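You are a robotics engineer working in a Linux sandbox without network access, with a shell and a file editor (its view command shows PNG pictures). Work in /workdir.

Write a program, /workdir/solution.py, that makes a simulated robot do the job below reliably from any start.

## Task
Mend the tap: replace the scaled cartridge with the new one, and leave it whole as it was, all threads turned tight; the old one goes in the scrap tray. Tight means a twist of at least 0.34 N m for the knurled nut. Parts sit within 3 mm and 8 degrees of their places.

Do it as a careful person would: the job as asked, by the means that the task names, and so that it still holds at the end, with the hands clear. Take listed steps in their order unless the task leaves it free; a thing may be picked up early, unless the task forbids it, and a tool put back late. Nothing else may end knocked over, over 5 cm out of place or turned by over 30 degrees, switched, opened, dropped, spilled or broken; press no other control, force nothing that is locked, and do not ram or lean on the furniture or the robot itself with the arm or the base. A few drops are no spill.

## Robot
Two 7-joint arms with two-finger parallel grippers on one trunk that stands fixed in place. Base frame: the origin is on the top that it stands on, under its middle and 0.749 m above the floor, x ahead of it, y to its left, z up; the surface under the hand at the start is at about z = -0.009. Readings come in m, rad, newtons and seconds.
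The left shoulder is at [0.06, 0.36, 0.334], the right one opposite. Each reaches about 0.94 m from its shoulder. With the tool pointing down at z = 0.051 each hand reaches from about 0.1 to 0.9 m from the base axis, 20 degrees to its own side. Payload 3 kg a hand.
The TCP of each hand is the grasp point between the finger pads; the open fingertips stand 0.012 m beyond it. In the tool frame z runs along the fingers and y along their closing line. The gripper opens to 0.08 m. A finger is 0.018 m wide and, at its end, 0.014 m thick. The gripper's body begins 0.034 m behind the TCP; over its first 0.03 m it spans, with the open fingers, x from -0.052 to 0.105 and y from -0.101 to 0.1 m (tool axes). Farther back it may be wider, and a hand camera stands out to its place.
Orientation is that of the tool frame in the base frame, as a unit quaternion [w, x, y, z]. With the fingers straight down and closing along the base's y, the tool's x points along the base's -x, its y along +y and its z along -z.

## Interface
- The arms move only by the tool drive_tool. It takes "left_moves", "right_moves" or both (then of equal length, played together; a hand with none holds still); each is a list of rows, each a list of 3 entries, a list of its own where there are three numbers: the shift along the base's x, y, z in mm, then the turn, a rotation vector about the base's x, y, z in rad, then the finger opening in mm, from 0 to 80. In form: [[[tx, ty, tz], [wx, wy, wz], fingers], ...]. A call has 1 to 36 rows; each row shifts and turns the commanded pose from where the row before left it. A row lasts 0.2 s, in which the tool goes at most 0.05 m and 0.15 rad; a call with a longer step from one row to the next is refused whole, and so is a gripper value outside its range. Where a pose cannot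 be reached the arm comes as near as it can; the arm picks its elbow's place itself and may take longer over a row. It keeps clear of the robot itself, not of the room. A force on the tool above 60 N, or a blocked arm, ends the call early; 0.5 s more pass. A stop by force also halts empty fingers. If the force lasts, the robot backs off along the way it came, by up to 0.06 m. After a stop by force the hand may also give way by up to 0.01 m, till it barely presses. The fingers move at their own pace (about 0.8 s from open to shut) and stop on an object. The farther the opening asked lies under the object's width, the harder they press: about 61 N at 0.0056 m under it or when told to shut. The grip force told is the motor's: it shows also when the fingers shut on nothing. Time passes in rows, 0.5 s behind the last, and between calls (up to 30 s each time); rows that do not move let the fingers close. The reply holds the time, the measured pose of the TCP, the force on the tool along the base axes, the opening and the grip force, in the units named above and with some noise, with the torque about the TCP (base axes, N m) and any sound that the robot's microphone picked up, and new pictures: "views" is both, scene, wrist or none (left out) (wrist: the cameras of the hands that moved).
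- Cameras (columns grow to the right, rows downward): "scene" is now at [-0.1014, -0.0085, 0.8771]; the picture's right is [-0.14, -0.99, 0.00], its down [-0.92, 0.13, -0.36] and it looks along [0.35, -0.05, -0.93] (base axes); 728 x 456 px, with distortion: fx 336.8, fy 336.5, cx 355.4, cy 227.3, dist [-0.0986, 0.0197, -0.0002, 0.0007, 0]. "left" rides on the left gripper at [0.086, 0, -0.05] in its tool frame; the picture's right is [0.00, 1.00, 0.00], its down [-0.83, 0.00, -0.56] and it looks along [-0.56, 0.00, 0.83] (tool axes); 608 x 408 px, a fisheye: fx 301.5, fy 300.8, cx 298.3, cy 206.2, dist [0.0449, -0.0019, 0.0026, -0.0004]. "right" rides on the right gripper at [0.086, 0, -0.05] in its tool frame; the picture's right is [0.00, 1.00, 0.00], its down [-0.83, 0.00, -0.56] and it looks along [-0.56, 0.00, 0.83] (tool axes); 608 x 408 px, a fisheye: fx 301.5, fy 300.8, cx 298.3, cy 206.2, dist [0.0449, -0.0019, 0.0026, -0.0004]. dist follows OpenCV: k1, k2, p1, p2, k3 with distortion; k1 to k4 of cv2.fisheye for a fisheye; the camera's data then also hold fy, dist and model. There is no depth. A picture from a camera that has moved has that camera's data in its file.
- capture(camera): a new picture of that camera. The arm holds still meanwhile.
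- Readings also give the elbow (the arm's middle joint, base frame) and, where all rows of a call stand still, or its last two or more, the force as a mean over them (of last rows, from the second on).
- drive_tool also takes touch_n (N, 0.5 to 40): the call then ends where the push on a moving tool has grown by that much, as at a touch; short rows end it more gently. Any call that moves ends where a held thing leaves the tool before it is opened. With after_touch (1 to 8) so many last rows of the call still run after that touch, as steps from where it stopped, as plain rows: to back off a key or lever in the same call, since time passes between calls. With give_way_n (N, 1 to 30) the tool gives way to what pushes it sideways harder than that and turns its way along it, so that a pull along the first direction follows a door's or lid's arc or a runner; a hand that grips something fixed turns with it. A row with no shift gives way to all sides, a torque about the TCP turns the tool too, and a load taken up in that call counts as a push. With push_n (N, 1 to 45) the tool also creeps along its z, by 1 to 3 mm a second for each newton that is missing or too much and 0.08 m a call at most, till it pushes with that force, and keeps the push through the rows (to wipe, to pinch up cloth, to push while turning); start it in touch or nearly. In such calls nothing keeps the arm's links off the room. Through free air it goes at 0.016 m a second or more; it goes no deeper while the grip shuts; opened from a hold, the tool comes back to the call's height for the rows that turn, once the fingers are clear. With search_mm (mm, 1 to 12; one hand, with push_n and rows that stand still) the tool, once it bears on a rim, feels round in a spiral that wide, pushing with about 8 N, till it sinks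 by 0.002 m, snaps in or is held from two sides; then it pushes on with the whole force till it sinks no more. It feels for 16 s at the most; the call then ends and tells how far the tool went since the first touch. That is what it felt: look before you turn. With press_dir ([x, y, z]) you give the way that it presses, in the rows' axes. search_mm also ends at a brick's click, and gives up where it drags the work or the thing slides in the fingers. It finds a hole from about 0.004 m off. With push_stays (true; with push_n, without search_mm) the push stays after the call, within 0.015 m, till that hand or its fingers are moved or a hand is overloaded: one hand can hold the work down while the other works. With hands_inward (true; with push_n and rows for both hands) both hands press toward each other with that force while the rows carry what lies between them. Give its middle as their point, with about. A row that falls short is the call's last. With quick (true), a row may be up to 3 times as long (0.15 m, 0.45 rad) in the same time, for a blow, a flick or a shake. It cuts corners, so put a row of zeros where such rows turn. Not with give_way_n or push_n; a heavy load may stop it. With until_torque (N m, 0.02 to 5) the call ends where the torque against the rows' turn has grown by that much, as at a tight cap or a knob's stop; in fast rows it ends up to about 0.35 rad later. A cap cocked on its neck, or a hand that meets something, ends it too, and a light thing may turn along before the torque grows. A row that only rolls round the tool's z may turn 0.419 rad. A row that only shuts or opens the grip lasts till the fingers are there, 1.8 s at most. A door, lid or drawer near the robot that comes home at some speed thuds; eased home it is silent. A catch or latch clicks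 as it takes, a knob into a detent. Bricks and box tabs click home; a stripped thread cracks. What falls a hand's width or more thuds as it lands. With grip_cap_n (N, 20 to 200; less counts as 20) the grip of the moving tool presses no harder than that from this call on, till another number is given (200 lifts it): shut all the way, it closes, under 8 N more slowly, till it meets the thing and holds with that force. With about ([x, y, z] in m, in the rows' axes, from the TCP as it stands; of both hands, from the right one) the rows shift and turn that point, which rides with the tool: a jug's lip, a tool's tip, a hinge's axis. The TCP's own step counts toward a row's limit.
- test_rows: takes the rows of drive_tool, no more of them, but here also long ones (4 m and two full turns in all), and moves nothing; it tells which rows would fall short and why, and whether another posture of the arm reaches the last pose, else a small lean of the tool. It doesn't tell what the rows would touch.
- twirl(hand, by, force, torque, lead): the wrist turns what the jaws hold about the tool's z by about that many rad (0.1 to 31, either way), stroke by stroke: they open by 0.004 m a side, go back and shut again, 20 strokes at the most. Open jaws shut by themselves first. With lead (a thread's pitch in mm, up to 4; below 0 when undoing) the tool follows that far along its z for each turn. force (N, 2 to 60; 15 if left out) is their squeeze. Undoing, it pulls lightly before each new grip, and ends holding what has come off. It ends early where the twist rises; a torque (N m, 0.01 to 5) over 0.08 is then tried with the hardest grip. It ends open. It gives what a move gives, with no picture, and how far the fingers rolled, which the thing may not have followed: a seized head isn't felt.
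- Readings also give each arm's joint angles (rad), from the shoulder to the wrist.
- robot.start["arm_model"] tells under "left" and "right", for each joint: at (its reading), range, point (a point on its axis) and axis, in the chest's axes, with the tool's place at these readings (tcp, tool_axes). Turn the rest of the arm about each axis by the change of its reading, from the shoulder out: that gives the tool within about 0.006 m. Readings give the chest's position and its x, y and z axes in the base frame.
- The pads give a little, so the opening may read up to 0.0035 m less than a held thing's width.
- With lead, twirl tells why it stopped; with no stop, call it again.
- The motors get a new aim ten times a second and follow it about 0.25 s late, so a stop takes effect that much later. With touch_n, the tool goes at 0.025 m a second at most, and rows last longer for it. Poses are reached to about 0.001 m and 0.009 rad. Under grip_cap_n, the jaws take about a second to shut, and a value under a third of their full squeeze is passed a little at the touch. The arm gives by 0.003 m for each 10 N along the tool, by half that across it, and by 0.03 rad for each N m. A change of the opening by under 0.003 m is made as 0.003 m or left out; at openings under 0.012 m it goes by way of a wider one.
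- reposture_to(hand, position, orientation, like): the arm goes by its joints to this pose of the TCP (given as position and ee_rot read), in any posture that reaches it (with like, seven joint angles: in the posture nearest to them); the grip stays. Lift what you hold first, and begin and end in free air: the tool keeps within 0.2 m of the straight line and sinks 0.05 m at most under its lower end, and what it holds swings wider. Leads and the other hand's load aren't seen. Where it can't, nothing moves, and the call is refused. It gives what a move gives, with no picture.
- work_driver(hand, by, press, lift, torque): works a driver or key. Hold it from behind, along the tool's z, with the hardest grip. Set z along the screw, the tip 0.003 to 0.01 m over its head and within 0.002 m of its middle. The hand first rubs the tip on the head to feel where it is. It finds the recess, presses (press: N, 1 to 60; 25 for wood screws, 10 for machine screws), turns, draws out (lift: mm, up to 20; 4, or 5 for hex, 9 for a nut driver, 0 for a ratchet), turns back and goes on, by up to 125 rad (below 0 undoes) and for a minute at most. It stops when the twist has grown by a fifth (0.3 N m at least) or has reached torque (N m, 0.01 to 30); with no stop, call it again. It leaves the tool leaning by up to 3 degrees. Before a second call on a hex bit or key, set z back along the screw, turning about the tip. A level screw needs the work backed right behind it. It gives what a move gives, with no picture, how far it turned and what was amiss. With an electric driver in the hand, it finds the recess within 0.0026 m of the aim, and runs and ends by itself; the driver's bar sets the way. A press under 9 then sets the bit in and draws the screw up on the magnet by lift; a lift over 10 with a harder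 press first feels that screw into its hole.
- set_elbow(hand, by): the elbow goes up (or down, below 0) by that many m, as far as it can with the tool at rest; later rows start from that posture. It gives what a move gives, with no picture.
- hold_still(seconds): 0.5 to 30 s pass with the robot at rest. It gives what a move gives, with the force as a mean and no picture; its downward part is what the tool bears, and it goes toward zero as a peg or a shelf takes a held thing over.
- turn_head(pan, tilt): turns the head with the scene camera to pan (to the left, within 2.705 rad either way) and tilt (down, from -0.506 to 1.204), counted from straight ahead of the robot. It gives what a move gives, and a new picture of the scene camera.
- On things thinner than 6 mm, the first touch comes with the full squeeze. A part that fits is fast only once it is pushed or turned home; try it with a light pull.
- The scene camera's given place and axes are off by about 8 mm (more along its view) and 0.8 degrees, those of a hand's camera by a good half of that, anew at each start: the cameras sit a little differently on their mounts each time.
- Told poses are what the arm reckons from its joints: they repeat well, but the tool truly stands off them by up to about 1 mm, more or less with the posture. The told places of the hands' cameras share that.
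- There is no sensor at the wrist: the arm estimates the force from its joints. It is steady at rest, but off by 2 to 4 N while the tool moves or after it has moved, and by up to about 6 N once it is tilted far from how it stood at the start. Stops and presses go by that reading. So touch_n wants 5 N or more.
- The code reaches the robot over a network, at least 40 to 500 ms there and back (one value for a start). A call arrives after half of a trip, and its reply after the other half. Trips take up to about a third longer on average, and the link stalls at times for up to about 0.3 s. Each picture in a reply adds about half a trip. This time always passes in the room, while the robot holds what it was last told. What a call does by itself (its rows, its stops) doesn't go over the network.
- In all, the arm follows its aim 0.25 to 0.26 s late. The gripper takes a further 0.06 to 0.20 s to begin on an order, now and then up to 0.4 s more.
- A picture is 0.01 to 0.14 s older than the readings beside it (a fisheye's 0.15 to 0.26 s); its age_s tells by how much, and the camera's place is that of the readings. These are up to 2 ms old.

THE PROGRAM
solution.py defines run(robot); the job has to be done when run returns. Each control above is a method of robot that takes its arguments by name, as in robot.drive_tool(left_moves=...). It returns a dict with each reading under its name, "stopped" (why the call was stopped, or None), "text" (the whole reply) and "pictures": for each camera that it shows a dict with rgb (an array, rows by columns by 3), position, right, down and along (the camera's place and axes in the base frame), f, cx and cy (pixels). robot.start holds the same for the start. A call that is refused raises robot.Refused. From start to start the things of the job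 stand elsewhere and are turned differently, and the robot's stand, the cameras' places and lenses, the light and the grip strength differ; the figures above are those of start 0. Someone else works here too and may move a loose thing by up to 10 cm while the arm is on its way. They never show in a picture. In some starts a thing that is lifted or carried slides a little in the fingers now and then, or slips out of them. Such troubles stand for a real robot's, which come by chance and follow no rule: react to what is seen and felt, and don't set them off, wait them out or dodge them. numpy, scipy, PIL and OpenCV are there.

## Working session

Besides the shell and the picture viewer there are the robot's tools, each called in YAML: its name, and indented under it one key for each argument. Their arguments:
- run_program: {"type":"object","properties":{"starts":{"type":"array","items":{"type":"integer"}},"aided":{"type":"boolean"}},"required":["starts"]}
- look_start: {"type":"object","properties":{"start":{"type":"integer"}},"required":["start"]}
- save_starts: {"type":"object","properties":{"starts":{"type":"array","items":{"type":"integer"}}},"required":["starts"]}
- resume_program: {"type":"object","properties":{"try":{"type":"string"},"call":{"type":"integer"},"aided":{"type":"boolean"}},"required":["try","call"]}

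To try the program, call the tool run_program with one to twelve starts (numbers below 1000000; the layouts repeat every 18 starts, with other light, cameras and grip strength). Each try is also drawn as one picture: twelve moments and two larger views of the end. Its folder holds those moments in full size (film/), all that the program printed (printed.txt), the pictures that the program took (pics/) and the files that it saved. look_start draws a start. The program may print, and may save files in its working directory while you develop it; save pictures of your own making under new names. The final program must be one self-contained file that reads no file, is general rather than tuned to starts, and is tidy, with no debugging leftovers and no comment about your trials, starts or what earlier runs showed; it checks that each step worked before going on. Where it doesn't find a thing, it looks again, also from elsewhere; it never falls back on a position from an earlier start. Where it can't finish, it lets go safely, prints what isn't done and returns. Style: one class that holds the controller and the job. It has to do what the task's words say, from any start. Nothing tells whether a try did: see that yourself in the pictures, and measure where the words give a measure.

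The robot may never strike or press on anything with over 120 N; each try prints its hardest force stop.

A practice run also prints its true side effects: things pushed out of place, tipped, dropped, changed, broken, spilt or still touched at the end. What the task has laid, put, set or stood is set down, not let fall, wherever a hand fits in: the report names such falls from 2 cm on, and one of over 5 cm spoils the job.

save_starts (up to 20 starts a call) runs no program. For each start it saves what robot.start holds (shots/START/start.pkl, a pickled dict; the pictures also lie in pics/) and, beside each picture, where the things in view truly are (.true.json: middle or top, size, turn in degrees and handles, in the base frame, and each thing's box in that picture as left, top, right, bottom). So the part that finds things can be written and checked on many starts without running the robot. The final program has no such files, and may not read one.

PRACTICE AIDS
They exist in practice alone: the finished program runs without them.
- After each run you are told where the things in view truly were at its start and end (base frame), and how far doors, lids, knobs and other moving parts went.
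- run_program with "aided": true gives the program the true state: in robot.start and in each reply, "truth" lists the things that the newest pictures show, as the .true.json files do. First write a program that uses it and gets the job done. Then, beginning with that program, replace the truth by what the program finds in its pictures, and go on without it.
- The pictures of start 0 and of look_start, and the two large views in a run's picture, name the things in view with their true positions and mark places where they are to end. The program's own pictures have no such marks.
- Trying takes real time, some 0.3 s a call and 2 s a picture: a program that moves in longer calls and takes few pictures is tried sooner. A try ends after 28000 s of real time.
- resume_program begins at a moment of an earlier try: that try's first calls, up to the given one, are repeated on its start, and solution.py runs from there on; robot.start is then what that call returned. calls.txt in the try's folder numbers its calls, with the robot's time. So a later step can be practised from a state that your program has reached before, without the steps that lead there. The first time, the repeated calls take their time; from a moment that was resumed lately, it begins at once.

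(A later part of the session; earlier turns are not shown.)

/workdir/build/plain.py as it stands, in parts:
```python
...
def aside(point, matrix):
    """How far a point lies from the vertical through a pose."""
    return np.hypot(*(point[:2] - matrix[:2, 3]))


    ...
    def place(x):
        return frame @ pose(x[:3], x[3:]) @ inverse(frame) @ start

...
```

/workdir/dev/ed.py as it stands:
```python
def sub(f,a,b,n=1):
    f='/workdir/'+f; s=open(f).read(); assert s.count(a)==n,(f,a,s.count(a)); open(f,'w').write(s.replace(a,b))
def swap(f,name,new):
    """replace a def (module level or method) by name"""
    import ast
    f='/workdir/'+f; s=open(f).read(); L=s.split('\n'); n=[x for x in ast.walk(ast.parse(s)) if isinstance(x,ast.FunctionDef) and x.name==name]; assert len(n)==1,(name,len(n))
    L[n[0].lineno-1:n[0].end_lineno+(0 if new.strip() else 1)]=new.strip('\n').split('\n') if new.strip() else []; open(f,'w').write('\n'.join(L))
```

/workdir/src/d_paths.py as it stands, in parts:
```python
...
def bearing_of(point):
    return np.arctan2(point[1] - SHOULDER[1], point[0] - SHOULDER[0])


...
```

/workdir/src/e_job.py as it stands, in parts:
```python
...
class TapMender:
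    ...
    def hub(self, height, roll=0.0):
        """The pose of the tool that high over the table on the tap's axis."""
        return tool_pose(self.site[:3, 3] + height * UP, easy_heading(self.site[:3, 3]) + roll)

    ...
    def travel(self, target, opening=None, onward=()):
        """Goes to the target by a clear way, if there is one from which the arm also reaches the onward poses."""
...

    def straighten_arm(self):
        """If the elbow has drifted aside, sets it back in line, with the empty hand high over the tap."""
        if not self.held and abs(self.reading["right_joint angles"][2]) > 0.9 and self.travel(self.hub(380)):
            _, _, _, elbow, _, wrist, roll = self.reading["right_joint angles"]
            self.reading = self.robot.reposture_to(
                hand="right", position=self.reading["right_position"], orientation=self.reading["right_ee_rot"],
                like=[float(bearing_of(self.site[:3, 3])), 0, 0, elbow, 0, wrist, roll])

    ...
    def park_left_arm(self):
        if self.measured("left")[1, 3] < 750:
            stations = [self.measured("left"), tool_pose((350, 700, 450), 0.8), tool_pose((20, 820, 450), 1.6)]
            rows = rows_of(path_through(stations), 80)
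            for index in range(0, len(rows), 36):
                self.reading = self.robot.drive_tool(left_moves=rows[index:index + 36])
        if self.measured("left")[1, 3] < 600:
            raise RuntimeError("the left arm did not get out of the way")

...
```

```bash
cd /workdir && cat > /tmp/e.py <<'EOF'
exec(open('/workdir/dev/ed.py').read())
f='src/e_job.py'
swap(f,'straighten_arm','''
    def align_arm(self, hand, swing):
        """Turns the shoulder to that angle and sets the elbow in line with it; the tool keeps its place."""
        _, _, _, elbow, _, wrist, roll = self.reading[hand + "_joint angles"]
        self.reading = self.robot.reposture_to(
            hand=hand, position=self.reading[hand + "_position"], orientation=self.reading[hand + "_ee_rot"],
            like=[float(swing), 0, 0, elbow, 0, wrist, roll])

    def straighten_arm(self):
        """Aligns the arm high over the tap if its elbow has drifted aside."""
        if not self.held and abs(self.reading["right_joint angles"][2]) > 0.9 and self.travel(self.hub(380)):
            self.align_arm("right", bearing_of(self.site[:3, 3]))
''')
sub(f,'''rows[index:index + 36])
''','''rows[index:index + 36])
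            self.align_arm("left", -1.7)
''')
EOF
python3 /tmp/e.py; ./mk
```

```text
1427 build/plain.py
```

run_program:
  starts: [24,29,19,20,21,22,23,25,26,31,32,35]
  aided: true

```text
start 24: the program ran to its end; ended at 751 s after 337 calls; force stops 0; side effects: none; picture: runs/035_start24/film.png
truly, at the start (base frame, m): new cartridge middle [0.105, 0.221, 0.037], turned -12.0 degrees; tap lever middle [0.247, 0.014, 0.154], turned -85.0 degrees; dome cover middle [0.244, 0.048, 0.113], turned -85.0 degrees; scrap top [0.359, -0.157, 0.003], turned -101.0 degrees; mixer tap leaflet middle [0.531, -0.01, 0.138], turned -84.0 degrees
truly, at the end (base frame, m): tap lever middle [0.248, 0.014, 0.154], turned -84.0 degrees; dome cover middle [0.244, 0.048, 0.113], turned -85.0 degrees; scaled cartridge middle [0.35, -0.154, 0.041], turned -120.0 degrees; scrap top [0.359, -0.157, 0.003], turned -101.0 degrees; mixer tap leaflet middle [0.531, -0.01, 0.138], turned -84.0 degrees; scrap tray middle [0.359, -0.157, 0.013], turned -101.0 degrees
Trouble: the new cartridge needs another grip
The nut bears 1.04 N m
cpu 46 s, pictures 65

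start 29: the program ran to its end; ended at 754 s after 339 calls; force stops 0; side effects: none; picture: runs/035_start29/film.png
truly, at the start (base frame, m): new cartridge middle [0.318, 0.234, 0.036], turned 9.0 degrees; tap lever middle [0.232, 0.086, 0.155], turned -86.0 degrees; dome cover middle [0.23, 0.12, 0.114], turned -86.0 degrees; scrap top [0.209, -0.193, 0.001], turned -105.0 degrees; mixer tap leaflet middle [0.492, 0.173, 0.131], turned -86.0 degrees
truly, at the end (base frame, m): new cartridge middle [0.23, 0.12, 0.119], turned 94.0 degrees; tap lever middle [0.233, 0.086, 0.155], turned -86.0 degrees; dome cover middle [0.23, 0.12, 0.114], turned -86.0 degrees; scaled cartridge middle [0.201, -0.197, 0.04], turned 20.0 degrees; scrap top [0.209, -0.193, 0.001], turned -105.0 degrees; mixer tap leaflet middle [0.492, 0.173, 0.131], turned -86.0 degrees; scrap tray middle [0.209, -0.193, 0.01], turned -105.0 degrees
The nut bears 1.03 N m
cpu 41 s, pictures 60

start 19: the program ran to its end; ended at 748 s after 335 calls; force stops 1, the hardest at 60 N; side effects: none; picture: runs/035_start19/film.png
truly, at the start (base frame, m): new cartridge middle [0.193, 0.189, 0.029], turned 166.0 degrees; tap lever middle [0.263, 0.049, 0.147], turned -99.0 degrees; dome cover middle [0.269, 0.082, 0.106], turned -99.0 degrees; scrap top [0.203, -0.19, -0.005], turned -98.0 degrees; mixer tap leaflet middle [0.597, 0.141, 0.121], turned -86.0 degrees
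truly, at the end (base frame, m): new cartridge middle [0.269, 0.082, 0.111], turned 82.0 degrees; tap lever middle [0.264, 0.049, 0.147], turned -98.0 degrees; dome cover middle [0.269, 0.082, 0.106], turned -102.0 degrees; scaled cartridge middle [0.204, -0.184, 0.033], turned 20.0 degrees; scrap top [0.203, -0.19, -0.005], turned -98.0 degrees; mixer tap leaflet middle [0.597, 0.141, 0.121], turned -86.0 degrees; scrap tray middle [0.203, -0.19, 0.004], turned -98.0 degrees
Trouble: the stop ring slipped out of the fingers
The nut bears 0.88 N m
Trouble* 738 insert stopped in row 3 : the force on the tool passed its limit at 60 N (the readings are from a
cpu 38 s, pictures 65

start 20: the program ran to its end; ended at 643 s after 328 calls; force stops 0; side effects: none; picture: runs/035_start20/film.png
truly, at the start (base frame, m): new cartridge middle [0.249, 0.232, 0.036], turned 142.0 degrees; tap lever middle [0.236, 0.026, 0.164], turned -82.0 degrees; dome cover middle [0.231, 0.063, 0.12], turned -82.0 degrees; scrap top [0.221, -0.162, -0.002], turned -111.0 degrees; mixer tap leaflet middle [0.507, 0.045, 0.135], turned -73.0 degrees
truly, at the end (base frame, m): new cartridge middle [0.231, 0.063, 0.126], turned 99.0 degrees; tap lever middle [0.236, 0.027, 0.165], turned -81.0 degrees; dome cover middle [0.231, 0.063, 0.12], turned -83.0 degrees; scaled cartridge middle [0.226, -0.135, 0.04], turned -100.0 degrees; scrap top [0.221, -0.162, -0.002], turned -111.0 degrees; mixer tap leaflet middle [0.507, 0.045, 0.135], turned -73.0 degrees; scrap tray middle [0.221, -0.162, 0.008], turned -111.0 degrees
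The nut bears 1.05 N m
cpu 39 s, pictures 60

start 21: the program ran to its end; ended at 690 s after 336 calls; force stops 2, the hardest at 60 N; side effects: none; picture: runs/035_start21/film.png
truly, at the start (base frame, m): new cartridge middle [0.172, 0.089, 0.038], turned -75.0 degrees; tap lever middle [0.26, 0.081, 0.158], turned -105.0 degrees; dome cover middle [0.269, 0.115, 0.116], turned -105.0 degrees; scrap top [0.159, -0.18, 0.002], turned -127.0 degrees; mixer tap leaflet middle [0.492, 0.125, 0.14], turned -107.0 degrees
truly, at the end (base frame, m): new cartridge middle [0.269, 0.115, 0.122], turned 78.0 degrees; tap lever middle [0.261, 0.081, 0.158], turned -102.0 degrees; dome cover middle [0.269, 0.115, 0.116], turned -106.0 degrees; scaled cartridge middle [0.172, -0.158, 0.042], turned 20.0 degrees; scrap top [0.159, -0.18, 0.002], turned -127.0 degrees; mixer tap leaflet middle [0.498, 0.134, 0.14], turned -106.0 degrees; scrap tray middle [0.159, -0.18, 0.012], turned -127.0 degrees
Trouble* 325 set_down>lower>move stopped in row 13 : the force on the tool passed its limit at 60 N (the readi
The nut bears 1.11 N m
Trouble* 542 pick>lower>move the right forearm leant on something, up to 7 N
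Trouble* 543 pick>lower>move the right forearm leant on something, up to 25 N
Trouble* 543 pick>lower>move stopped in row 4 : the arm was blocked
Trouble* 544 pick>lower>move the right forearm leant on something, up to 31 N
Trouble* 544 pick>lower>move stopped in row 4 : the arm was blocked
Trouble* 546 pick>lower>move the right forearm leant on something, up to 22 N
Trouble* 546 pick>lower>move stopped in row 3 : the arm was blocked
Trouble: the hand met something on its way down to the stop ring
Trouble* 553 pick>lower>move the right forearm leant on something, up to 27 N
Trouble* 553 pick>lower>move stopped in row 16 : the arm was blocked
Trouble* 554 pick>lower>move the right forearm leant on something, up to 20 N
Trouble* 554 pick>lower>move stopped in row 4 : the arm was blocked
Trouble* 556 pick>lower>move the right forearm leant on something, up to 7 N
Trouble* 648 insert>press_dome stopped in row 6 : the force on the tool passed its limit at 60 N (the readings
cpu 48 s, pictures 61

start 22: the program ran to its end; ended at 724 s after 311 calls; force stops 0; side effects: none; picture: runs/035_start22/film.png
truly, at the start (base frame, m): new cartridge middle [0.084, 0.171, 0.032], turned 148.0 degrees; tap lever middle [0.255, 0.117, 0.151], turned -82.0 degrees; dome cover middle [0.25, 0.151, 0.11], turned -82.0 degrees; scrap top [0.17, -0.087, -0.004], turned -115.0 degrees; mixer tap leaflet middle [0.544, 0.267, 0.126], turned -64.0 degrees
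truly, at the end (base frame, m): new cartridge middle [0.25, 0.151, 0.115], turned 98.0 degrees; tap lever middle [0.254, 0.117, 0.151], turned -82.0 degrees; dome cover middle [0.25, 0.151, 0.11], turned -82.0 degrees; scaled cartridge middle [0.177, -0.085, 0.035], turned -82.0 degrees; scrap top [0.17, -0.087, -0.004], turned -115.0 degrees; mixer tap leaflet middle [0.544, 0.267, 0.126], turned -64.0 degrees; scrap tray middle [0.17, -0.087, 0.006], turned -115.0 degrees
Trouble* 334 set_down>lower>move stopped in row 8 : the arm was blocked (arm near the robot's body)
Trouble* 335 set_down>lower>move stopped in row 2 : the arm was blocked (arm near the robot's body)
The nut bears 1.04 N m
cpu 39 s, pictures 59

start 23: the program ran to its end; ended at 604 s after 411 calls; force stops 0; side effects: none; picture: runs/035_start23/film.png
truly, at the start (base frame, m): new cartridge middle [0.242, 0.225, 0.038], turned -68.0 degrees; tap lever middle [0.255, 0.058, 0.161], turned -88.0 degrees; dome cover middle [0.253, 0.093, 0.118], turned -88.0 degrees; scrap top [0.265, -0.113, 0.001], turned -92.0 degrees; mixer tap leaflet middle [0.547, -0.026, 0.126], turned -74.0 degrees
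truly, at the end (base frame, m): new cartridge middle [0.314, 0.221, 0.014], turned -88.0 degrees; scald stop ring middle [0.396, -0.192, 0.002], turned -120.0 degrees; tap lever middle [0.384, 0.255, 0.015], turned -1.0 degrees; knurled nut middle [0.427, -0.288, 0.011], turned 63.0 degrees; dome cover middle [0.38, -0.048, 0.021], turned -140.0 degrees; scaled cartridge middle [0.269, -0.116, 0.042], turned -100.0 degrees; scrap top [0.265, -0.113, 0.001], turned -92.0 degrees
Trouble: the new cartridge slipped out of the fingers
Trouble: the hand can't get at the new cartridge
Trouble: the hand was stopped on its way up
Not done: put the new cartridge in
cpu 132 s, pictures 70

start 25: the program ran to its end; ended at 702 s after 323 calls; force stops 0; side effects: none; picture: runs/035_start25/film.png
truly, at the start (base frame, m): new cartridge middle [0.324, 0.289, 0.03], turned -94.0 degrees; tap lever middle [0.254, 0.043, 0.153], turned -92.0 degrees; dome cover middle [0.255, 0.078, 0.111], turned -92.0 degrees; scrap top [0.167, -0.11, -0.006], turned -122.0 degrees; mixer tap leaflet middle [0.529, 0.001, 0.124], turned -82.0 degrees
truly, at the end (base frame, m): new cartridge middle [0.256, 0.078, 0.116], turned -90.0 degrees; tap lever middle [0.255, 0.043, 0.153], turned -90.0 degrees; dome cover middle [0.255, 0.078, 0.111], turned -93.0 degrees; scaled cartridge middle [0.153, -0.1, 0.034], turned -80.0 degrees; scrap top [0.167, -0.11, -0.006], turned -122.0 degrees; mixer tap leaflet middle [0.529, 0.001, 0.124], turned -82.0 degrees; scrap tray middle [0.167, -0.11, 0.003], turned -122.0 degrees
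The nut bears 1.24 N m
cpu 39 s, pictures 60

start 26: the program ran to its end; ended at 714 s after 437 calls; force stops 0; side effects: none; picture: runs/035_start26/film.png
truly, at the start (base frame, m): new cartridge middle [0.112, 0.085, 0.037], turned 61.0 degrees; tap lever middle [0.236, -0.027, 0.161], turned -105.0 degrees; dome cover middle [0.245, 0.008, 0.118], turned -105.0 degrees; scrap top [0.087, -0.159, 0.0], turned -76.0 degrees; mixer tap leaflet middle [0.495, -0.163, 0.122], turned -109.0 degrees
truly, at the end (base frame, m): tap lever middle [0.237, -0.027, 0.161], turned -103.0 degrees; dome cover middle [0.245, 0.008, 0.118], turned -106.0 degrees; scaled cartridge middle [0.069, -0.14, 0.041], turned -180.0 degrees; scrap top [0.087, -0.159, 0.0], turned -76.0 degrees; mixer tap leaflet middle [0.495, -0.163, 0.122], turned -109.0 degrees; scrap tray middle [0.087, -0.159, 0.01], turned -76.0 degrees
Trouble: the old cartridge has turned too far in the fingers
Trouble: the hand can't bring the old cartridge to the tray in this grip
Trouble: the old cartridge needs another grip
The nut bears 0.78 N m
cpu 63 s, pictures 67

start 31: the program ran to its end; ended at 614 s after 302 calls; force stops 0; side effects: none; picture: runs/035_start31/film.png
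truly, at the start (base frame, m): new cartridge middle [0.353, -0.048, 0.035], turned 175.0 degrees; tap lever middle [0.249, -0.023, 0.155], turned -94.0 degrees; dome cover middle [0.251, 0.012, 0.114], turned -94.0 degrees; scrap top [0.272, -0.143, -0.001], turned -97.0 degrees; mixer tap leaflet middle [0.511, 0.027, 0.123], turned -102.0 degrees; scrap tray middle [0.272, -0.143, 0.009], turned -97.0 degrees
truly, at the end (base frame, m): new cartridge middle [0.251, 0.012, 0.119], turned -95.0 degrees; tap lever middle [0.248, -0.023, 0.155], turned -95.0 degrees; dome cover middle [0.251, 0.012, 0.114], turned -95.0 degrees; scaled cartridge middle [0.269, -0.147, 0.039], turned -100.0 degrees; scrap top [0.273, -0.142, -0.001], turned -97.0 degrees; mixer tap leaflet middle [0.511, 0.027, 0.123], turned -102.0 degrees; scrap tray middle [0.273, -0.142, 0.009], turned -97.0 degrees
The nut bears 0.89 N m
cpu 40 s, pictures 60

start 32: the program ran to its end; ended at 639 s after 323 calls; force stops 1, the hardest at 60 N; side effects: none; picture: runs/035_start32/film.png
truly, at the start (base frame, m): new cartridge middle [0.441, 0.164, 0.042], turned -113.0 degrees; tap lever middle [0.264, 0.039, 0.172], turned -100.0 degrees; dome cover middle [0.271, 0.076, 0.127], turned -100.0 degrees; scrap top [0.298, -0.189, 0.003], turned -65.0 degrees; mixer tap leaflet middle [0.595, -0.047, 0.141], turned -106.0 degrees
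truly, at the end (base frame, m): new cartridge middle [0.271, 0.076, 0.133], turned -98.0 degrees; tap lever middle [0.265, 0.039, 0.172], turned -98.0 degrees; dome cover middle [0.271, 0.076, 0.127], turned -100.0 degrees; scaled cartridge middle [0.296, -0.188, 0.046], turned -120.0 degrees; scrap top [0.298, -0.189, 0.003], turned -65.0 degrees; mixer tap leaflet middle [0.595, -0.047, 0.141], turned -106.0 degrees; scrap tray middle [0.298, -0.189, 0.013], turned -65.0 degrees
Trouble: the fingers missed the stop ring
Trouble* 301 set_down>lower>move stopped in row 12 : the force on the tool passed its limit at 60 N (the readi
Trouble* 372 insert>carry_over>travel heard: thud
Trouble: the knurled nut slipped out of the fingers
The nut bears 1.06 N m
cpu 41 s, pictures 65

start 35: the program ran to its end; ended at 646 s after 320 calls; force stops 1, the hardest at 60 N; side effects: none; picture: runs/035_start35/film.png
truly, at the start (base frame, m): new cartridge middle [0.321, -0.13, 0.038], turned -159.0 degrees; tap lever middle [0.23, -0.067, 0.158], turned -99.0 degrees; dome cover middle [0.236, -0.033, 0.117], turned -99.0 degrees; scrap top [0.093, -0.15, 0.003], turned -95.0 degrees; mixer tap leaflet middle [0.519, -0.075, 0.13], turned -88.0 degrees
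truly, at the end (base frame, m): new cartridge middle [0.235, -0.033, 0.122], turned -96.0 degrees; tap lever middle [0.232, -0.067, 0.158], turned -96.0 degrees; dome cover middle [0.236, -0.033, 0.117], turned -99.0 degrees; scaled cartridge middle [0.092, -0.149, 0.042], turned 80.0 degrees; scrap top [0.093, -0.15, 0.003], turned -95.0 degrees; scrap tray middle [0.093, -0.15, 0.013], turned -95.0 degrees; mixer tap leaflet middle [0.519, -0.075, 0.13], turned -88.0 degrees
The nut bears 1.04 N m
Trouble* 606 insert>press_dome stopped in row 2 : the force on the tool passed its limit at 60 N (the readings
cpu 39 s, pictures 60
```

```bash
cd /workdir && awk '/Done: put the old/,0' runs/035_start23/log.txt | grep -v '   match' | cut -c1-230 | head -120
```

```text
Done: put the old cartridge in the scrap tray
 323.4 pick>approach>go_above>travel [244.9, 230.5, 122.0] h121.2 l0.3 F[-0.1, -0.1, -0.3] Tz0.13 w34.1 ([0.915, 0.532, 0.367, 1.944, -0.276, 0.717, -0.67], [])
 324.2 pick>approach>look [245.1, 230.3, 122.3] h121.2 l0.3 F[0.0, 0.0, -0.4] Tz0.13 w34.1 
   fit v34 new cartridge 0.69 [241.4, 225.8, -3.9, 112.3, 0.2] ('TRUE', [0.242, 0.225, 0.038], -0.003, -68.0, 0)
 326.4 pick>approach>go_above>travel [240.7, 225.7, 123.5] h112.4 l0.1 F[-0.6, 0.0, -1.4] Tz0.12 w34.1 ([0.941, 0.508, 0.342, 1.972, -0.257, 0.703, -0.52], [])
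 327.3 pick>approach>look [240.7, 225.8, 123.4] h112.4 l0.1 F[-0.5, -0.1, -1.3] Tz0.13 w34.1 
   fit v35 new cartridge 0.65 [241.5, 226.1, -3.8, 111.7, 0.2] ('TRUE', [0.242, 0.225, 0.038], -0.003, -68.0, 0)
   test pick>approach>go_above>travel>can_follow ['right hand would fall short: row 4 (row 4: the arm would meet the other arm; short by 0.001 m and 0.122 rad; no clear posture reaches the last pose fr']
   test pick>approach>go_above>travel>can_follow ['right hand would fall short: row 6 (row 6: the arm would meet the other arm; short by 0.0 m and 0.122 rad; no clear posture reaches the last pose from']
   test pick>approach>go_above>travel>can_follow ['right hand would fall short: row 8, 10, 11, 13, 14 (row 8: the arm would meet the other arm; short by 0.0 m and 0.052 rad; no clear posture reaches th']
   test pick>approach>go_above>travel>can_follow ['right hand would fall short: row 11, 12, 13, 14, 16, 17 (row 11: the arm would meet the other arm; short by 0.009 m and 0.0 rad; no clear posture reac']
   test pick>approach>go_above>travel>can_follow ['right hand would fall short: row 16, 20, 21 (row 16: the arm would meet the other arm; short by 0.026 m and 0.052 rad; no clear posture reaches the la']
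   test pick>approach>go_above>travel>can_follow ['right hand would fall short: row 17, 18, 19, 20, 22, 23 (row 17: the arm would meet the other arm; short by 0.008 m and 0.0 rad; no clear posture reac']
   test pick>approach>go_above>travel>can_follow ['right hand would fall short: row 17, 18, 19, 21, 22 (row 17: the arm would meet the other arm; short by 0.035 m and 0.0 rad; no clear posture reaches ']
   test pick>approach>go_above>travel>can_follow ['right hand would fall short: row 20, 29, 30, 32, 33 (row 20: the arm would meet the other arm; short by 0.011 m and 0.035 rad; no clear posture reache']
 334.3 pick>approach>go_above>travel [241.0, 226.0, 126.2] h21.6 l20.1 F[-0.6, 0.3, -1.1] Tz0.19 w34.1 ([1.045, 0.59, 0.183, 1.759, 0.176, 1.045, 0.726], [])
 335.1 pick>approach>look [241.2, 226.0, 126.3] h21.6 l20.1 F[-0.5, 0.4, -1.1] Tz0.19 w34.1 
   fit v36 new cartridge 0.66 [242.3, 225.7, -4.1, 111.5, 0.0] ('TRUE', [0.242, 0.225, 0.038], -0.003, -68.0, 0)
   test pick>approach>go_above>travel>can_follow ['right hand would fall short: row 10, 11, 12 (row 10: the arm would meet the other arm; short by 0.0 m and 0.122 rad; no clear posture reaches the last']
   test pick>approach>go_above>travel>can_follow ['right hand would fall short: row 12, 13, 14 (row 12: the arm would meet the other arm; short by 0.0 m and 0.122 rad; no clear posture reaches the last']
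   test pick>approach>go_above>travel>can_follow ['right hand would fall short: row 14, 15, 17, 18, 19, 21, 22 (row 14: the arm would meet the other arm; short by 0.0 m and 0.105 rad; no clear posture ']
   test pick>approach>go_above>travel>can_follow ['right hand would fall short: row 8, 9, 10, 11, 12, 13, 14, 15, 16, 17 (row 8: the arm would meet the other arm; short by 0.0 m and 0.07 rad; no clear ']
   test pick>approach>go_above>travel>can_follow ['right hand would fall short: row 24, 28, 29 (row 24: the arm would meet the other arm; short by 0.026 m and 0.052 rad; no clear posture reaches the la']
   test pick>approach>go_above>travel>can_follow ['right hand would fall short: row 27, 28, 29, 30, 32, 33 (row 27: the arm would meet the other arm; short by 0.007 m and 0.0 rad; no clear posture reac']
   test pick>approach>go_above>travel>can_follow ['right hand would fall short: row 10, 11, 12, 13, 14, 15, 16, 17, 18, 19, 21, 22, 23, 24, 25, 26, 27, 29, 30 (row 10: the arm would meet the other arm;']
   test pick>approach>go_above>travel>can_follow ['right hand would fall short: row 24, 25, 26, 27, 28, 29, 30, 31, 32, 33, 34, 35 (row 24: the arm would meet the other arm; short by 0.014 m and 0.035 ']
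 339.4 pick>move [242.5, 225.2, 117.5] h21.7 l20.0 F[-0.3, -0.1, 1.2] Tz0.13 w34.1 
 343.7 pick>lower>move [242.0, 225.4, 63.7] h21.6 l20.0 F[-0.4, -0.6, -0.1] Tz0.25 w34.1 
 345.0 pick>set_fingers [242.1, 225.4, 63.8] h21.6 l20.0 F[-0.3, -0.6, 0.3] Tz0.22 w10.1 
   grip force 45.0
 345.8 pick>look [242.0, 225.4, 63.8] h21.6 l20.0 F[-0.4, -0.6, 0.4] Tz0.24 w10.1 
 347.6 pick>take>rise>move [241.9, 225.3, 79.3] h21.6 l20.0 F[-0.2, -0.3, -1.0] Tz-0.01 w10.1 
 348.7 lift_clear>rise>move [241.8, 225.0, 94.0] h21.6 l20.0 F[1.2, 1.5, -0.4] Tz0.04 w10.1 
 350.9 set_down>carry_over>travel [241.3, 225.2, 194.7] h21.5 l20.2 F[0.2, -0.3, -1.4] Tz-0.03 w0.0 ([1.042, 0.482, 0.18, 1.744, 0.194, 1.168, 0.738], ['stopped in row 5 : the held thing left the tool'])
 352.1 set_down>carry_over>travel>let_go>set_fingers [241.2, 225.3, 194.8] h21.5 l20.2 F[1.0, -0.6, -0.9] Tz0.04 w34.1 ([1.042, 0.482, 0.18, 1.744, 0.194, 1.168, 0.738], [])
Trouble: the new cartridge slipped out of the fingers
   test pick>approach>go_above>travel>can_follow ['right hand would fall short: row 10, 11, 12, 14, 16, 17 (row 10: the arm would meet the other arm; short by 0.004 m and 0.105 rad; no clear posture re']
   test pick>approach>go_above>travel>can_follow ['right hand would fall short: row 13, 14, 16, 17, 18, 20, 21 (row 13: the arm would meet the other arm; short by 0.0 m and 0.105 rad; no clear posture ']
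   test pick>approach>go_above>travel>can_follow ['right hand would fall short: row 6, 7, 8, 9, 10, 11, 12, 13, 14, 15 (row 6: the arm would meet the other arm; short by 0.0 m and 0.052 rad; no clear p']
   test pick>approach>go_above>travel>can_follow ['right hand would fall short: row 22, 24, 26, 27 (row 22: the arm would meet the other arm; short by 0.025 m and 0.052 rad; no clear posture reaches th']
   test pick>approach>go_above>travel>can_follow ['right hand would fall short: row 25, 26, 27, 28, 30, 31 (row 25: the arm would meet the other arm; short by 0.007 m and 0.0 rad; no clear posture reac']
   test pick>approach>go_above>travel>can_follow ['right hand would fall short: row 9, 10, 11, 12, 13, 14, 15, 16, 17, 18, 20, 21, 22, 23, 24, 25, 26, 28, 29 (row 9: the arm would meet the other arm; s']
   test pick>approach>go_above>travel>can_follow ['right hand would fall short: row 23, 24, 25, 26, 27, 28, 29, 30, 31, 32, 33, 34, 35 (row 23: the arm would meet the other arm; short by 0.013 m and 0.']
 356.6 pick>approach>go_above>travel [241.6, 225.5, 125.0] h21.6 l19.8 F[-0.7, -1.6, -0.2] Tz0.11 w34.1 ([1.049, 0.592, 0.176, 1.763, 0.18, 1.042, 0.723], [])
 357.4 pick>approach>look [241.5, 225.6, 125.3] h21.5 l19.9 F[-0.7, -1.5, -0.1] Tz0.09 w34.1 
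   fit v38 new cartridge 0.15 [264.4, 214.5, -4.1, -102.0, 0.0] ('TRUE', [0.314, 0.221, 0.014], -0.015, -88.0, 103)
   fit v38 new cartridge 0.20 [301.0, 222.6, 13.3, -2.8, 90.0] ('TRUE', [0.314, 0.221, 0.014], -0.015, -88.0, 103)
   fit v38 new cartridge 0.34 [287.6, 220.5, -4.0, -155.4, 0.0] ('TRUE', [0.314, 0.221, 0.014], -0.015, -88.0, 103)
   fit v38 new cartridge 0.36 [275.9, 222.0, 13.4, 28.7, 90.0] ('TRUE', [0.314, 0.221, 0.014], -0.015, -88.0, 103)
   test pick>approach>search>lookouts>travel>can_follow ['right hand would fall short: row 8, 9, 10 (row 8: the arm would meet the other arm; short by 0.005 m and 0.035 rad; no clear posture reaches the last ']
   test pick>approach>search>lookouts>travel>can_follow ['right hand would fall short: row 10, 11, 12 (row 10: the arm would meet the other arm; short by 0.011 m and 0.105 rad; no clear posture reaches the la']
   test pick>approach>search>lookouts>travel>can_follow ['right hand would fall short: row 9, 10, 11, 12, 13 (row 9: the arm would meet the other arm; short by 0.006 m and 0.087 rad; no clear posture reaches ']
   test pick>approach>search>lookouts>travel>can_follow ['right hand would fall short: row 25, 26, 27 (row 25: the arm would meet the other arm; short by 0.006 m and 0.035 rad; no clear posture reaches the la']
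   test pick>approach>search>lookouts>travel>can_follow ['right hand would fall short: row 28, 29, 30 (row 28: the arm would meet the other arm; short by 0.006 m and 0.035 rad; no clear posture reaches the la']
   test pick>approach>search>lookouts>travel>can_follow ['right hand would fall short: row 11, 12, 13, 14, 15, 16, 18, 19, 20 (row 11: the arm would meet the other arm; short by 0.005 m and 0.07 rad; no clear']
   test pick>approach>search>lookouts>travel>can_follow ['right hand would fall short: row 28, 29, 30, 31, 32, 33, 34, 35 (row 28: the arm is stretched; short by 0.01 m and 0.052 rad; no clear posture reaches']
   test pick>approach>search>lookouts>travel>can_follow ['right hand would fall short: row 7, 8, 9, 10, 11 (row 7: the arm would meet the other arm; short by 0.007 m and 0.035 rad; no clear posture reaches th']
   test pick>approach>search>lookouts>travel>can_follow ['right hand would fall short: row 8, 9, 10, 11, 12, 13 (row 8: the arm would meet the other arm; short by 0.006 m and 0.035 rad; no clear posture reach']
   test pick>approach>search>lookouts>travel>can_follow ['right hand would fall short: row 8, 9, 10, 11, 12, 13, 14 (row 8: the arm would meet the other arm; short by 0.006 m and 0.052 rad; no clear posture r']
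   test pick>approach>search>lookouts>travel>can_follow ['right hand would fall short: row 24, 25 (row 24: the arm would meet the other arm; short by 0.018 m and 0.07 rad; no clear posture reaches the last po']
   test pick>approach>search>lookouts>travel>can_follow ['right hand would fall short: row 27, 28 (row 27: the arm would meet the other arm; short by 0.018 m and 0.07 rad; no clear posture reaches the last po']
   test pick>approach>search>lookouts>travel>can_follow ['right hand would fall short: row 11, 12, 13, 14, 15, 16, 17, 19, 20 (row 11: the arm would meet the other arm; short by 0.009 m and 0.087 rad; no clea']
   test pick>approach>search>lookouts>travel>can_follow ['right hand would fall short: row 32, 33, 34, 35 (row 32: the arm would meet the other arm; short by 0.017 m and 0.0 rad; no clear posture reaches the ']
   test pick>approach>search>lookouts>travel>can_follow ['right hand would fall short: row 26, 27, 28, 29 (row 26: the arm would meet the other arm; short by 0.013 m and 0.07 rad; no clear posture reaches the']
   test pick>approach>search>lookouts>travel>can_follow ['right hand would fall short: row 29, 30, 31, 32 (row 29: the arm would meet the other arm; short by 0.013 m and 0.07 rad; no clear posture reaches the']
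   test pick>approach>search>lookouts>travel>can_follow ['right hand would fall short: row 30, 31, 32, 33, 34, 35 (row 30: the arm would meet the other arm; short by 0.01 m and 0.07 rad; no clear posture reac']
 368.6 pick>approach>search>lookouts>travel [452.5, 267.9, 289.2] h52.5 l0.2 F[-1.5, 2.0, -1.8] Tz0.00 w80.1 ([0.916, 0.677, 0.141, 1.194, -0.091, 1.279, 0.14], [])
 369.4 pick>approach>search>lookouts>look [452.6, 267.5, 290.1] h52.3 l0.1 F[-1.7, 1.4, -1.2] Tz-0.04 w80.1 
   fit v39 new cartridge 0.49 [349.8, 250.9, -4.0, -167.2, 0.1] ('TRUE', [0.314, 0.221, 0.014], -0.015, -88.0, 103)
   fit v39 new cartridge 0.38 [354.0, 277.9, 13.3, 85.9, 90.0] ('TRUE', [0.314, 0.221, 0.014], -0.015, -88.0, 103)
 374.0 pick>approach>go_above>travel [350.0, 250.6, 123.1] h102.7 l0.2 F[0.3, 0.3, -1.2] Tz0.23 w34.6 ([0.869, 0.665, 0.297, 1.693, -0.246, 0.822, -0.518], [])
 374.9 pick>approach>look [349.9, 250.6, 123.3] h102.6 l0.2 F[0.2, 0.3, -1.5] Tz0.23 w34.6 
   fit v40 new cartridge 0.26 [347.0, 236.5, -4.0, 12.5, 0.0] ('TRUE', [0.314, 0.221, 0.014], -0.015, -88.0, 103)
   fit v40 new cartridge 0.26 [345.0, 222.0, 13.4, -89.9, 90.0] ('TRUE', [0.314, 0.221, 0.014], -0.015, -88.0, 103)
   fit v40 new cartridge 0.17 [303.8, 215.6, -4.1, -87.7, 0.0] ('TRUE', [0.314, 0.221, 0.014], -0.015, -88.0, 103)
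   fit v40 new cartridge 0.44 [271.8, 223.3, 13.3, 157.0, 90.0] ('TRUE', [0.314, 0.221, 0.014], -0.015, -88.0, 103)
Trouble: the hand can't get at the new cartridge
 382.1 pick>approach>search>lookouts>travel [294.8, 270.0, 254.6] h63.5 l28.4 F[1.1, -1.5, -1.0] Tz0.00 w80.1 ([1.101, 0.918, 0.202, 0.831, -0.091, 1.894, 0.15], [])
 383.0 pick>approach>search>lookouts>look [295.0, 270.0, 254.1] h63.6 l28.5 F[1.2, -1.4, -1.3] Tz0.01 w80.1 
   fit v41 new cartridge 0.26 [286.7, 222.6, -4.0, 142.7, 0.0] ('TRUE', [0.314, 0.221, 0.014], -0.015, -88.0, 103)
   fit v41 new cartridge 0.44 [270.6, 220.2, 13.3, -11.3, 90.0] ('TRUE', [0.314, 0.221, 0.014], -0.015, -88.0, 103)
   fit v41 new cartridge 0.30 [378.9, -42.2, -4.0, 150.4, 0.0] ('TRUE', [0.314, 0.221, 0.014], -0.015, -88.0, 103)
   fit v41 new cartridge 0.16 [391.1, -70.3, 13.3, -50.8, 90.0] ('TRUE', [0.314, 0.221, 0.014], -0.015, -88.0, 103)
   test pick>approach>search>lookouts>travel>can_follow ['right hand would fall short: row 2, 3, 4, 5, 6, 7, 8, 9, 10, 11, 12, 13, 14, 15, 16, 17 (row 2: the arm would meet the other arm; short by 0.003 m and']
   test pick>approach>search>lookouts>travel>can_follow ['right hand would fall short: row 2, 3, 4, 5, 6, 7, 8, 9, 10, 11, 12, 13, 14, 15, 16, 17 (row 2: the arm would meet the other arm; short by 0.003 m and']
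   test pick>approach>search>lookouts>travel>can_follow ['right hand would fall short: row 4, 5, 6, 7, 8, 9, 10, 11, 12, 13, 14, 15, 16, 17, 18, 19 (row 4: the arm would meet the other arm; short by 0.003 m a']
   test pick>approach>search>lookouts>travel>can_follow ['right hand would fall short: row 19 (row 19: the arm would meet the other arm; short by 0.018 m and 0.105 rad; no clear posture reaches the last pose ']
   test pick>approach>search>lookouts>travel>can_follow ['right hand would fall short: row 21 (row 21: the arm would meet the other arm; short by 0.018 m and 0.105 rad; no clear posture reaches the last pose ']
   test pick>approach>search>lookouts>travel>can_follow ['right hand would fall short: row 4, 6, 7, 8, 9, 10, 11, 12, 13, 14, 15, 16, 17, 18, 19, 20, 21, 23, 24 (row 4: the arm is stretched; short by 0.028 m ']
   test pick>approach>search>lookouts>travel>can_follow ['right hand would fall short: row 3, 4, 5, 6, 25, 27, 28, 29, 30 (row 3: the arm is stretched; short by 0.011 m and 0.0 rad; no clear posture reaches t']
   test pick>approach>search>lookouts>travel>can_follow ['right hand would fall short: row 2, 3, 4, 5, 6, 7, 8, 9, 10, 11, 12, 13, 14 (row 2: the arm would meet the other arm; short by 0.006 m and 0.07 rad; n']
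   test pick>approach>search>lookouts>travel>can_follow ['right hand would fall short: row 2, 3, 4, 5, 6, 7, 8, 9, 10, 11, 12, 13, 14 (row 2: the arm would meet the other arm; short by 0.006 m and 0.07 rad; n']
   test pick>approach>search>lookouts>travel>can_follow ['right hand would fall short: row 4, 5, 6, 7, 8, 9, 10, 11, 12, 13, 14, 15, 16 (row 4: the arm would meet the other arm; short by 0.006 m and 0.07 rad;']
   test pick>approach>search>lookouts>travel>can_follow ['right hand would fall short: row 21, 22, 23 (row 21: the arm would meet the other arm; short by 0.015 m and 0.087 rad; no clear posture reaches the la']
   test pick>approach>search>lookouts>travel>can_follow ['right hand would fall short: row 23, 24, 25 (row 23: the arm would meet the other arm; short by 0.015 m and 0.087 rad; no clear posture reaches the la']
   test pick>approach>search>lookouts>travel>can_follow ['right hand would fall short: row 4, 6, 7, 8, 9, 10, 11, 12, 13, 14, 15, 16, 17, 18 (row 4: the arm is stretched; short by 0.028 m and 0.0 rad; no clea']
   test pick>approach>search>lookouts>travel>can_follow ['right hand would fall short: row 3, 4, 5, 6, 27, 28, 29, 31 (row 3: the arm is stretched; short by 0.011 m and 0.0 rad; no clear posture reaches the l']
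 391.9 pick>approach>search>lookouts>travel [452.7, 267.6, 289.5] h52.2 l0.5 F[-0.6, -0.2, -0.8] Tz0.08 w80.1 ([0.913, 0.681, 0.148, 1.185, -0.096, 1.288, 0.145], [])
 392.8 pick>approach>search>lookouts>look [452.9, 267.5, 289.6] h52.2 l0.3 F[-0.6, -0.3, -1.2] Tz0.08 w80.1 
   fit v42 new cartridge 0.38 [346.8, 254.2, -4.0, 174.5, 0.1] ('TRUE', [0.314, 0.221, 0.014], -0.015, -88.0, 103)
   fit v42 new cartridge 0.47 [340.9, 176.1, 13.3, 107.7, 90.0] ('TRUE', [0.314, 0.221, 0.014], -0.015, -88.0, 103)
 398.2 pick>approach>search>lookouts>travel [353.4, 221.3, 254.5] h155.5 l28.5 F[-0.5, -1.1, -2.5] Tz0.24 w80.1 ([0.981, 0.431, 0.283, 1.719, -0.677, 1.161, -1.143], [])
 399.1 pick>approach>search>lookouts>look [353.5, 221.4, 254.3] h155.2 l28.3 F[-0.3, -1.3, -2.4] Tz0.21 w80.1 
   fit v43 new cartridge 0.31 [303.4, 222.1, -4.0, 109.0, 0.1] ('TRUE', [0.314, 0.221, 0.014], -0.015, -88.0, 103)
   fit v43 new cartridge 0.51 [275.4, 221.8, 13.3, 176.1, 90.0] ('TRUE', [0.314, 0.221, 0.014], -0.015, -88.0, 103)
   fit v43 new cartridge 0.24 [432.9, 24.7, -4.1, 15.7, 0.1] ('TRUE', [0.314, 0.221, 0.014], -0.015, -88.0, 103)
   fit v43 new cartridge 0.22 [451.0, 3.8, 13.3, -12.8, 90.0] ('TRUE', [0.314, 0.221, 0.014], -0.015, -88.0, 103)
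Trouble: the hand can't get at the new cartridge
 405.5 pick>approach>search>lookouts>travel [298.6, 266.8, 254.8] h62.8 l28.8 F[-1.5, -2.2, -0.8] Tz0.01 w80.1 ([1.105, 0.92, 0.182, 0.827, -0.077, 1.904, 0.152], [])
 406.4 pick>approach>search>lookouts>look [298.4, 266.9, 254.8] h63.0 l28.8 F[-1.4, -2.4, -0.9] Tz0.00 w80.1 
   fit v44 new cartridge 0.20 [284.3, 220.7, -4.0, 40.9, 0.0] ('TRUE', [0.314, 0.221, 0.014], -0.015, -88.0, 103)
   fit v44 new cartridge 0.41 [271.1, 220.7, 13.3, 4.0, 90.0] ('TRUE', [0.314, 0.221, 0.014], -0.015, -88.0, 103)
   fit v44 new cartridge 0.26 [378.0, -42.4, -4.0, 155.5, 0.0] ('TRUE', [0.314, 0.221, 0.014], -0.015, -88.0, 103)
   fit v44 new cartridge 0.27 [393.7, -73.0, 13.3, 97.7, 90.0] ('TRUE', [0.314, 0.221, 0.014], -0.015, -88.0, 103)
   test pick>approach>search>lookouts>travel>can_follow ['right hand would fall short: row 3, 4, 5, 6, 7, 8, 9, 10, 11, 12, 13, 14, 15, 16, 17 (row 3: the arm would meet the other arm; short by 0.007 m and 0.']
   test pick>approach>search>lookouts>travel>can_follow ['right hand would fall short: row 3, 4, 5, 6, 7, 8, 9, 10, 11, 12, 13, 14, 15, 16, 17 (row 3: the arm would meet the other arm; short by 0.007 m and 0.']
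   test pick>approach>search>lookouts>travel>can_follow ['right hand would fall short: row 5, 6, 7, 8, 9, 10, 11, 12, 13, 14, 15, 16, 17, 18, 19 (row 5: the arm would meet the other arm; short by 0.007 m and ']
   test pick>approach>search>lookouts>travel>can_follow ['right hand would fall short: row 19 (row 19: the arm would meet the other arm; short by 0.014 m and 0.087 rad; no clear posture reaches the last pose ']
   test pick>approach>search>lookouts>travel>can_follow ['right hand would fall short: row 21 (row 21: the arm would meet the other arm; short by 0.014 m and 0.087 rad; no clear posture reaches the last pose ']
   test pick>approach>search>lookouts>travel>can_follow ['right hand would fall short: row 4, 7, 8, 9, 10, 11, 12, 13, 14, 15, 16, 17, 18, 19, 20, 21, 23, 24 (row 4: the arm is stretched; short by 0.027 m and']
```

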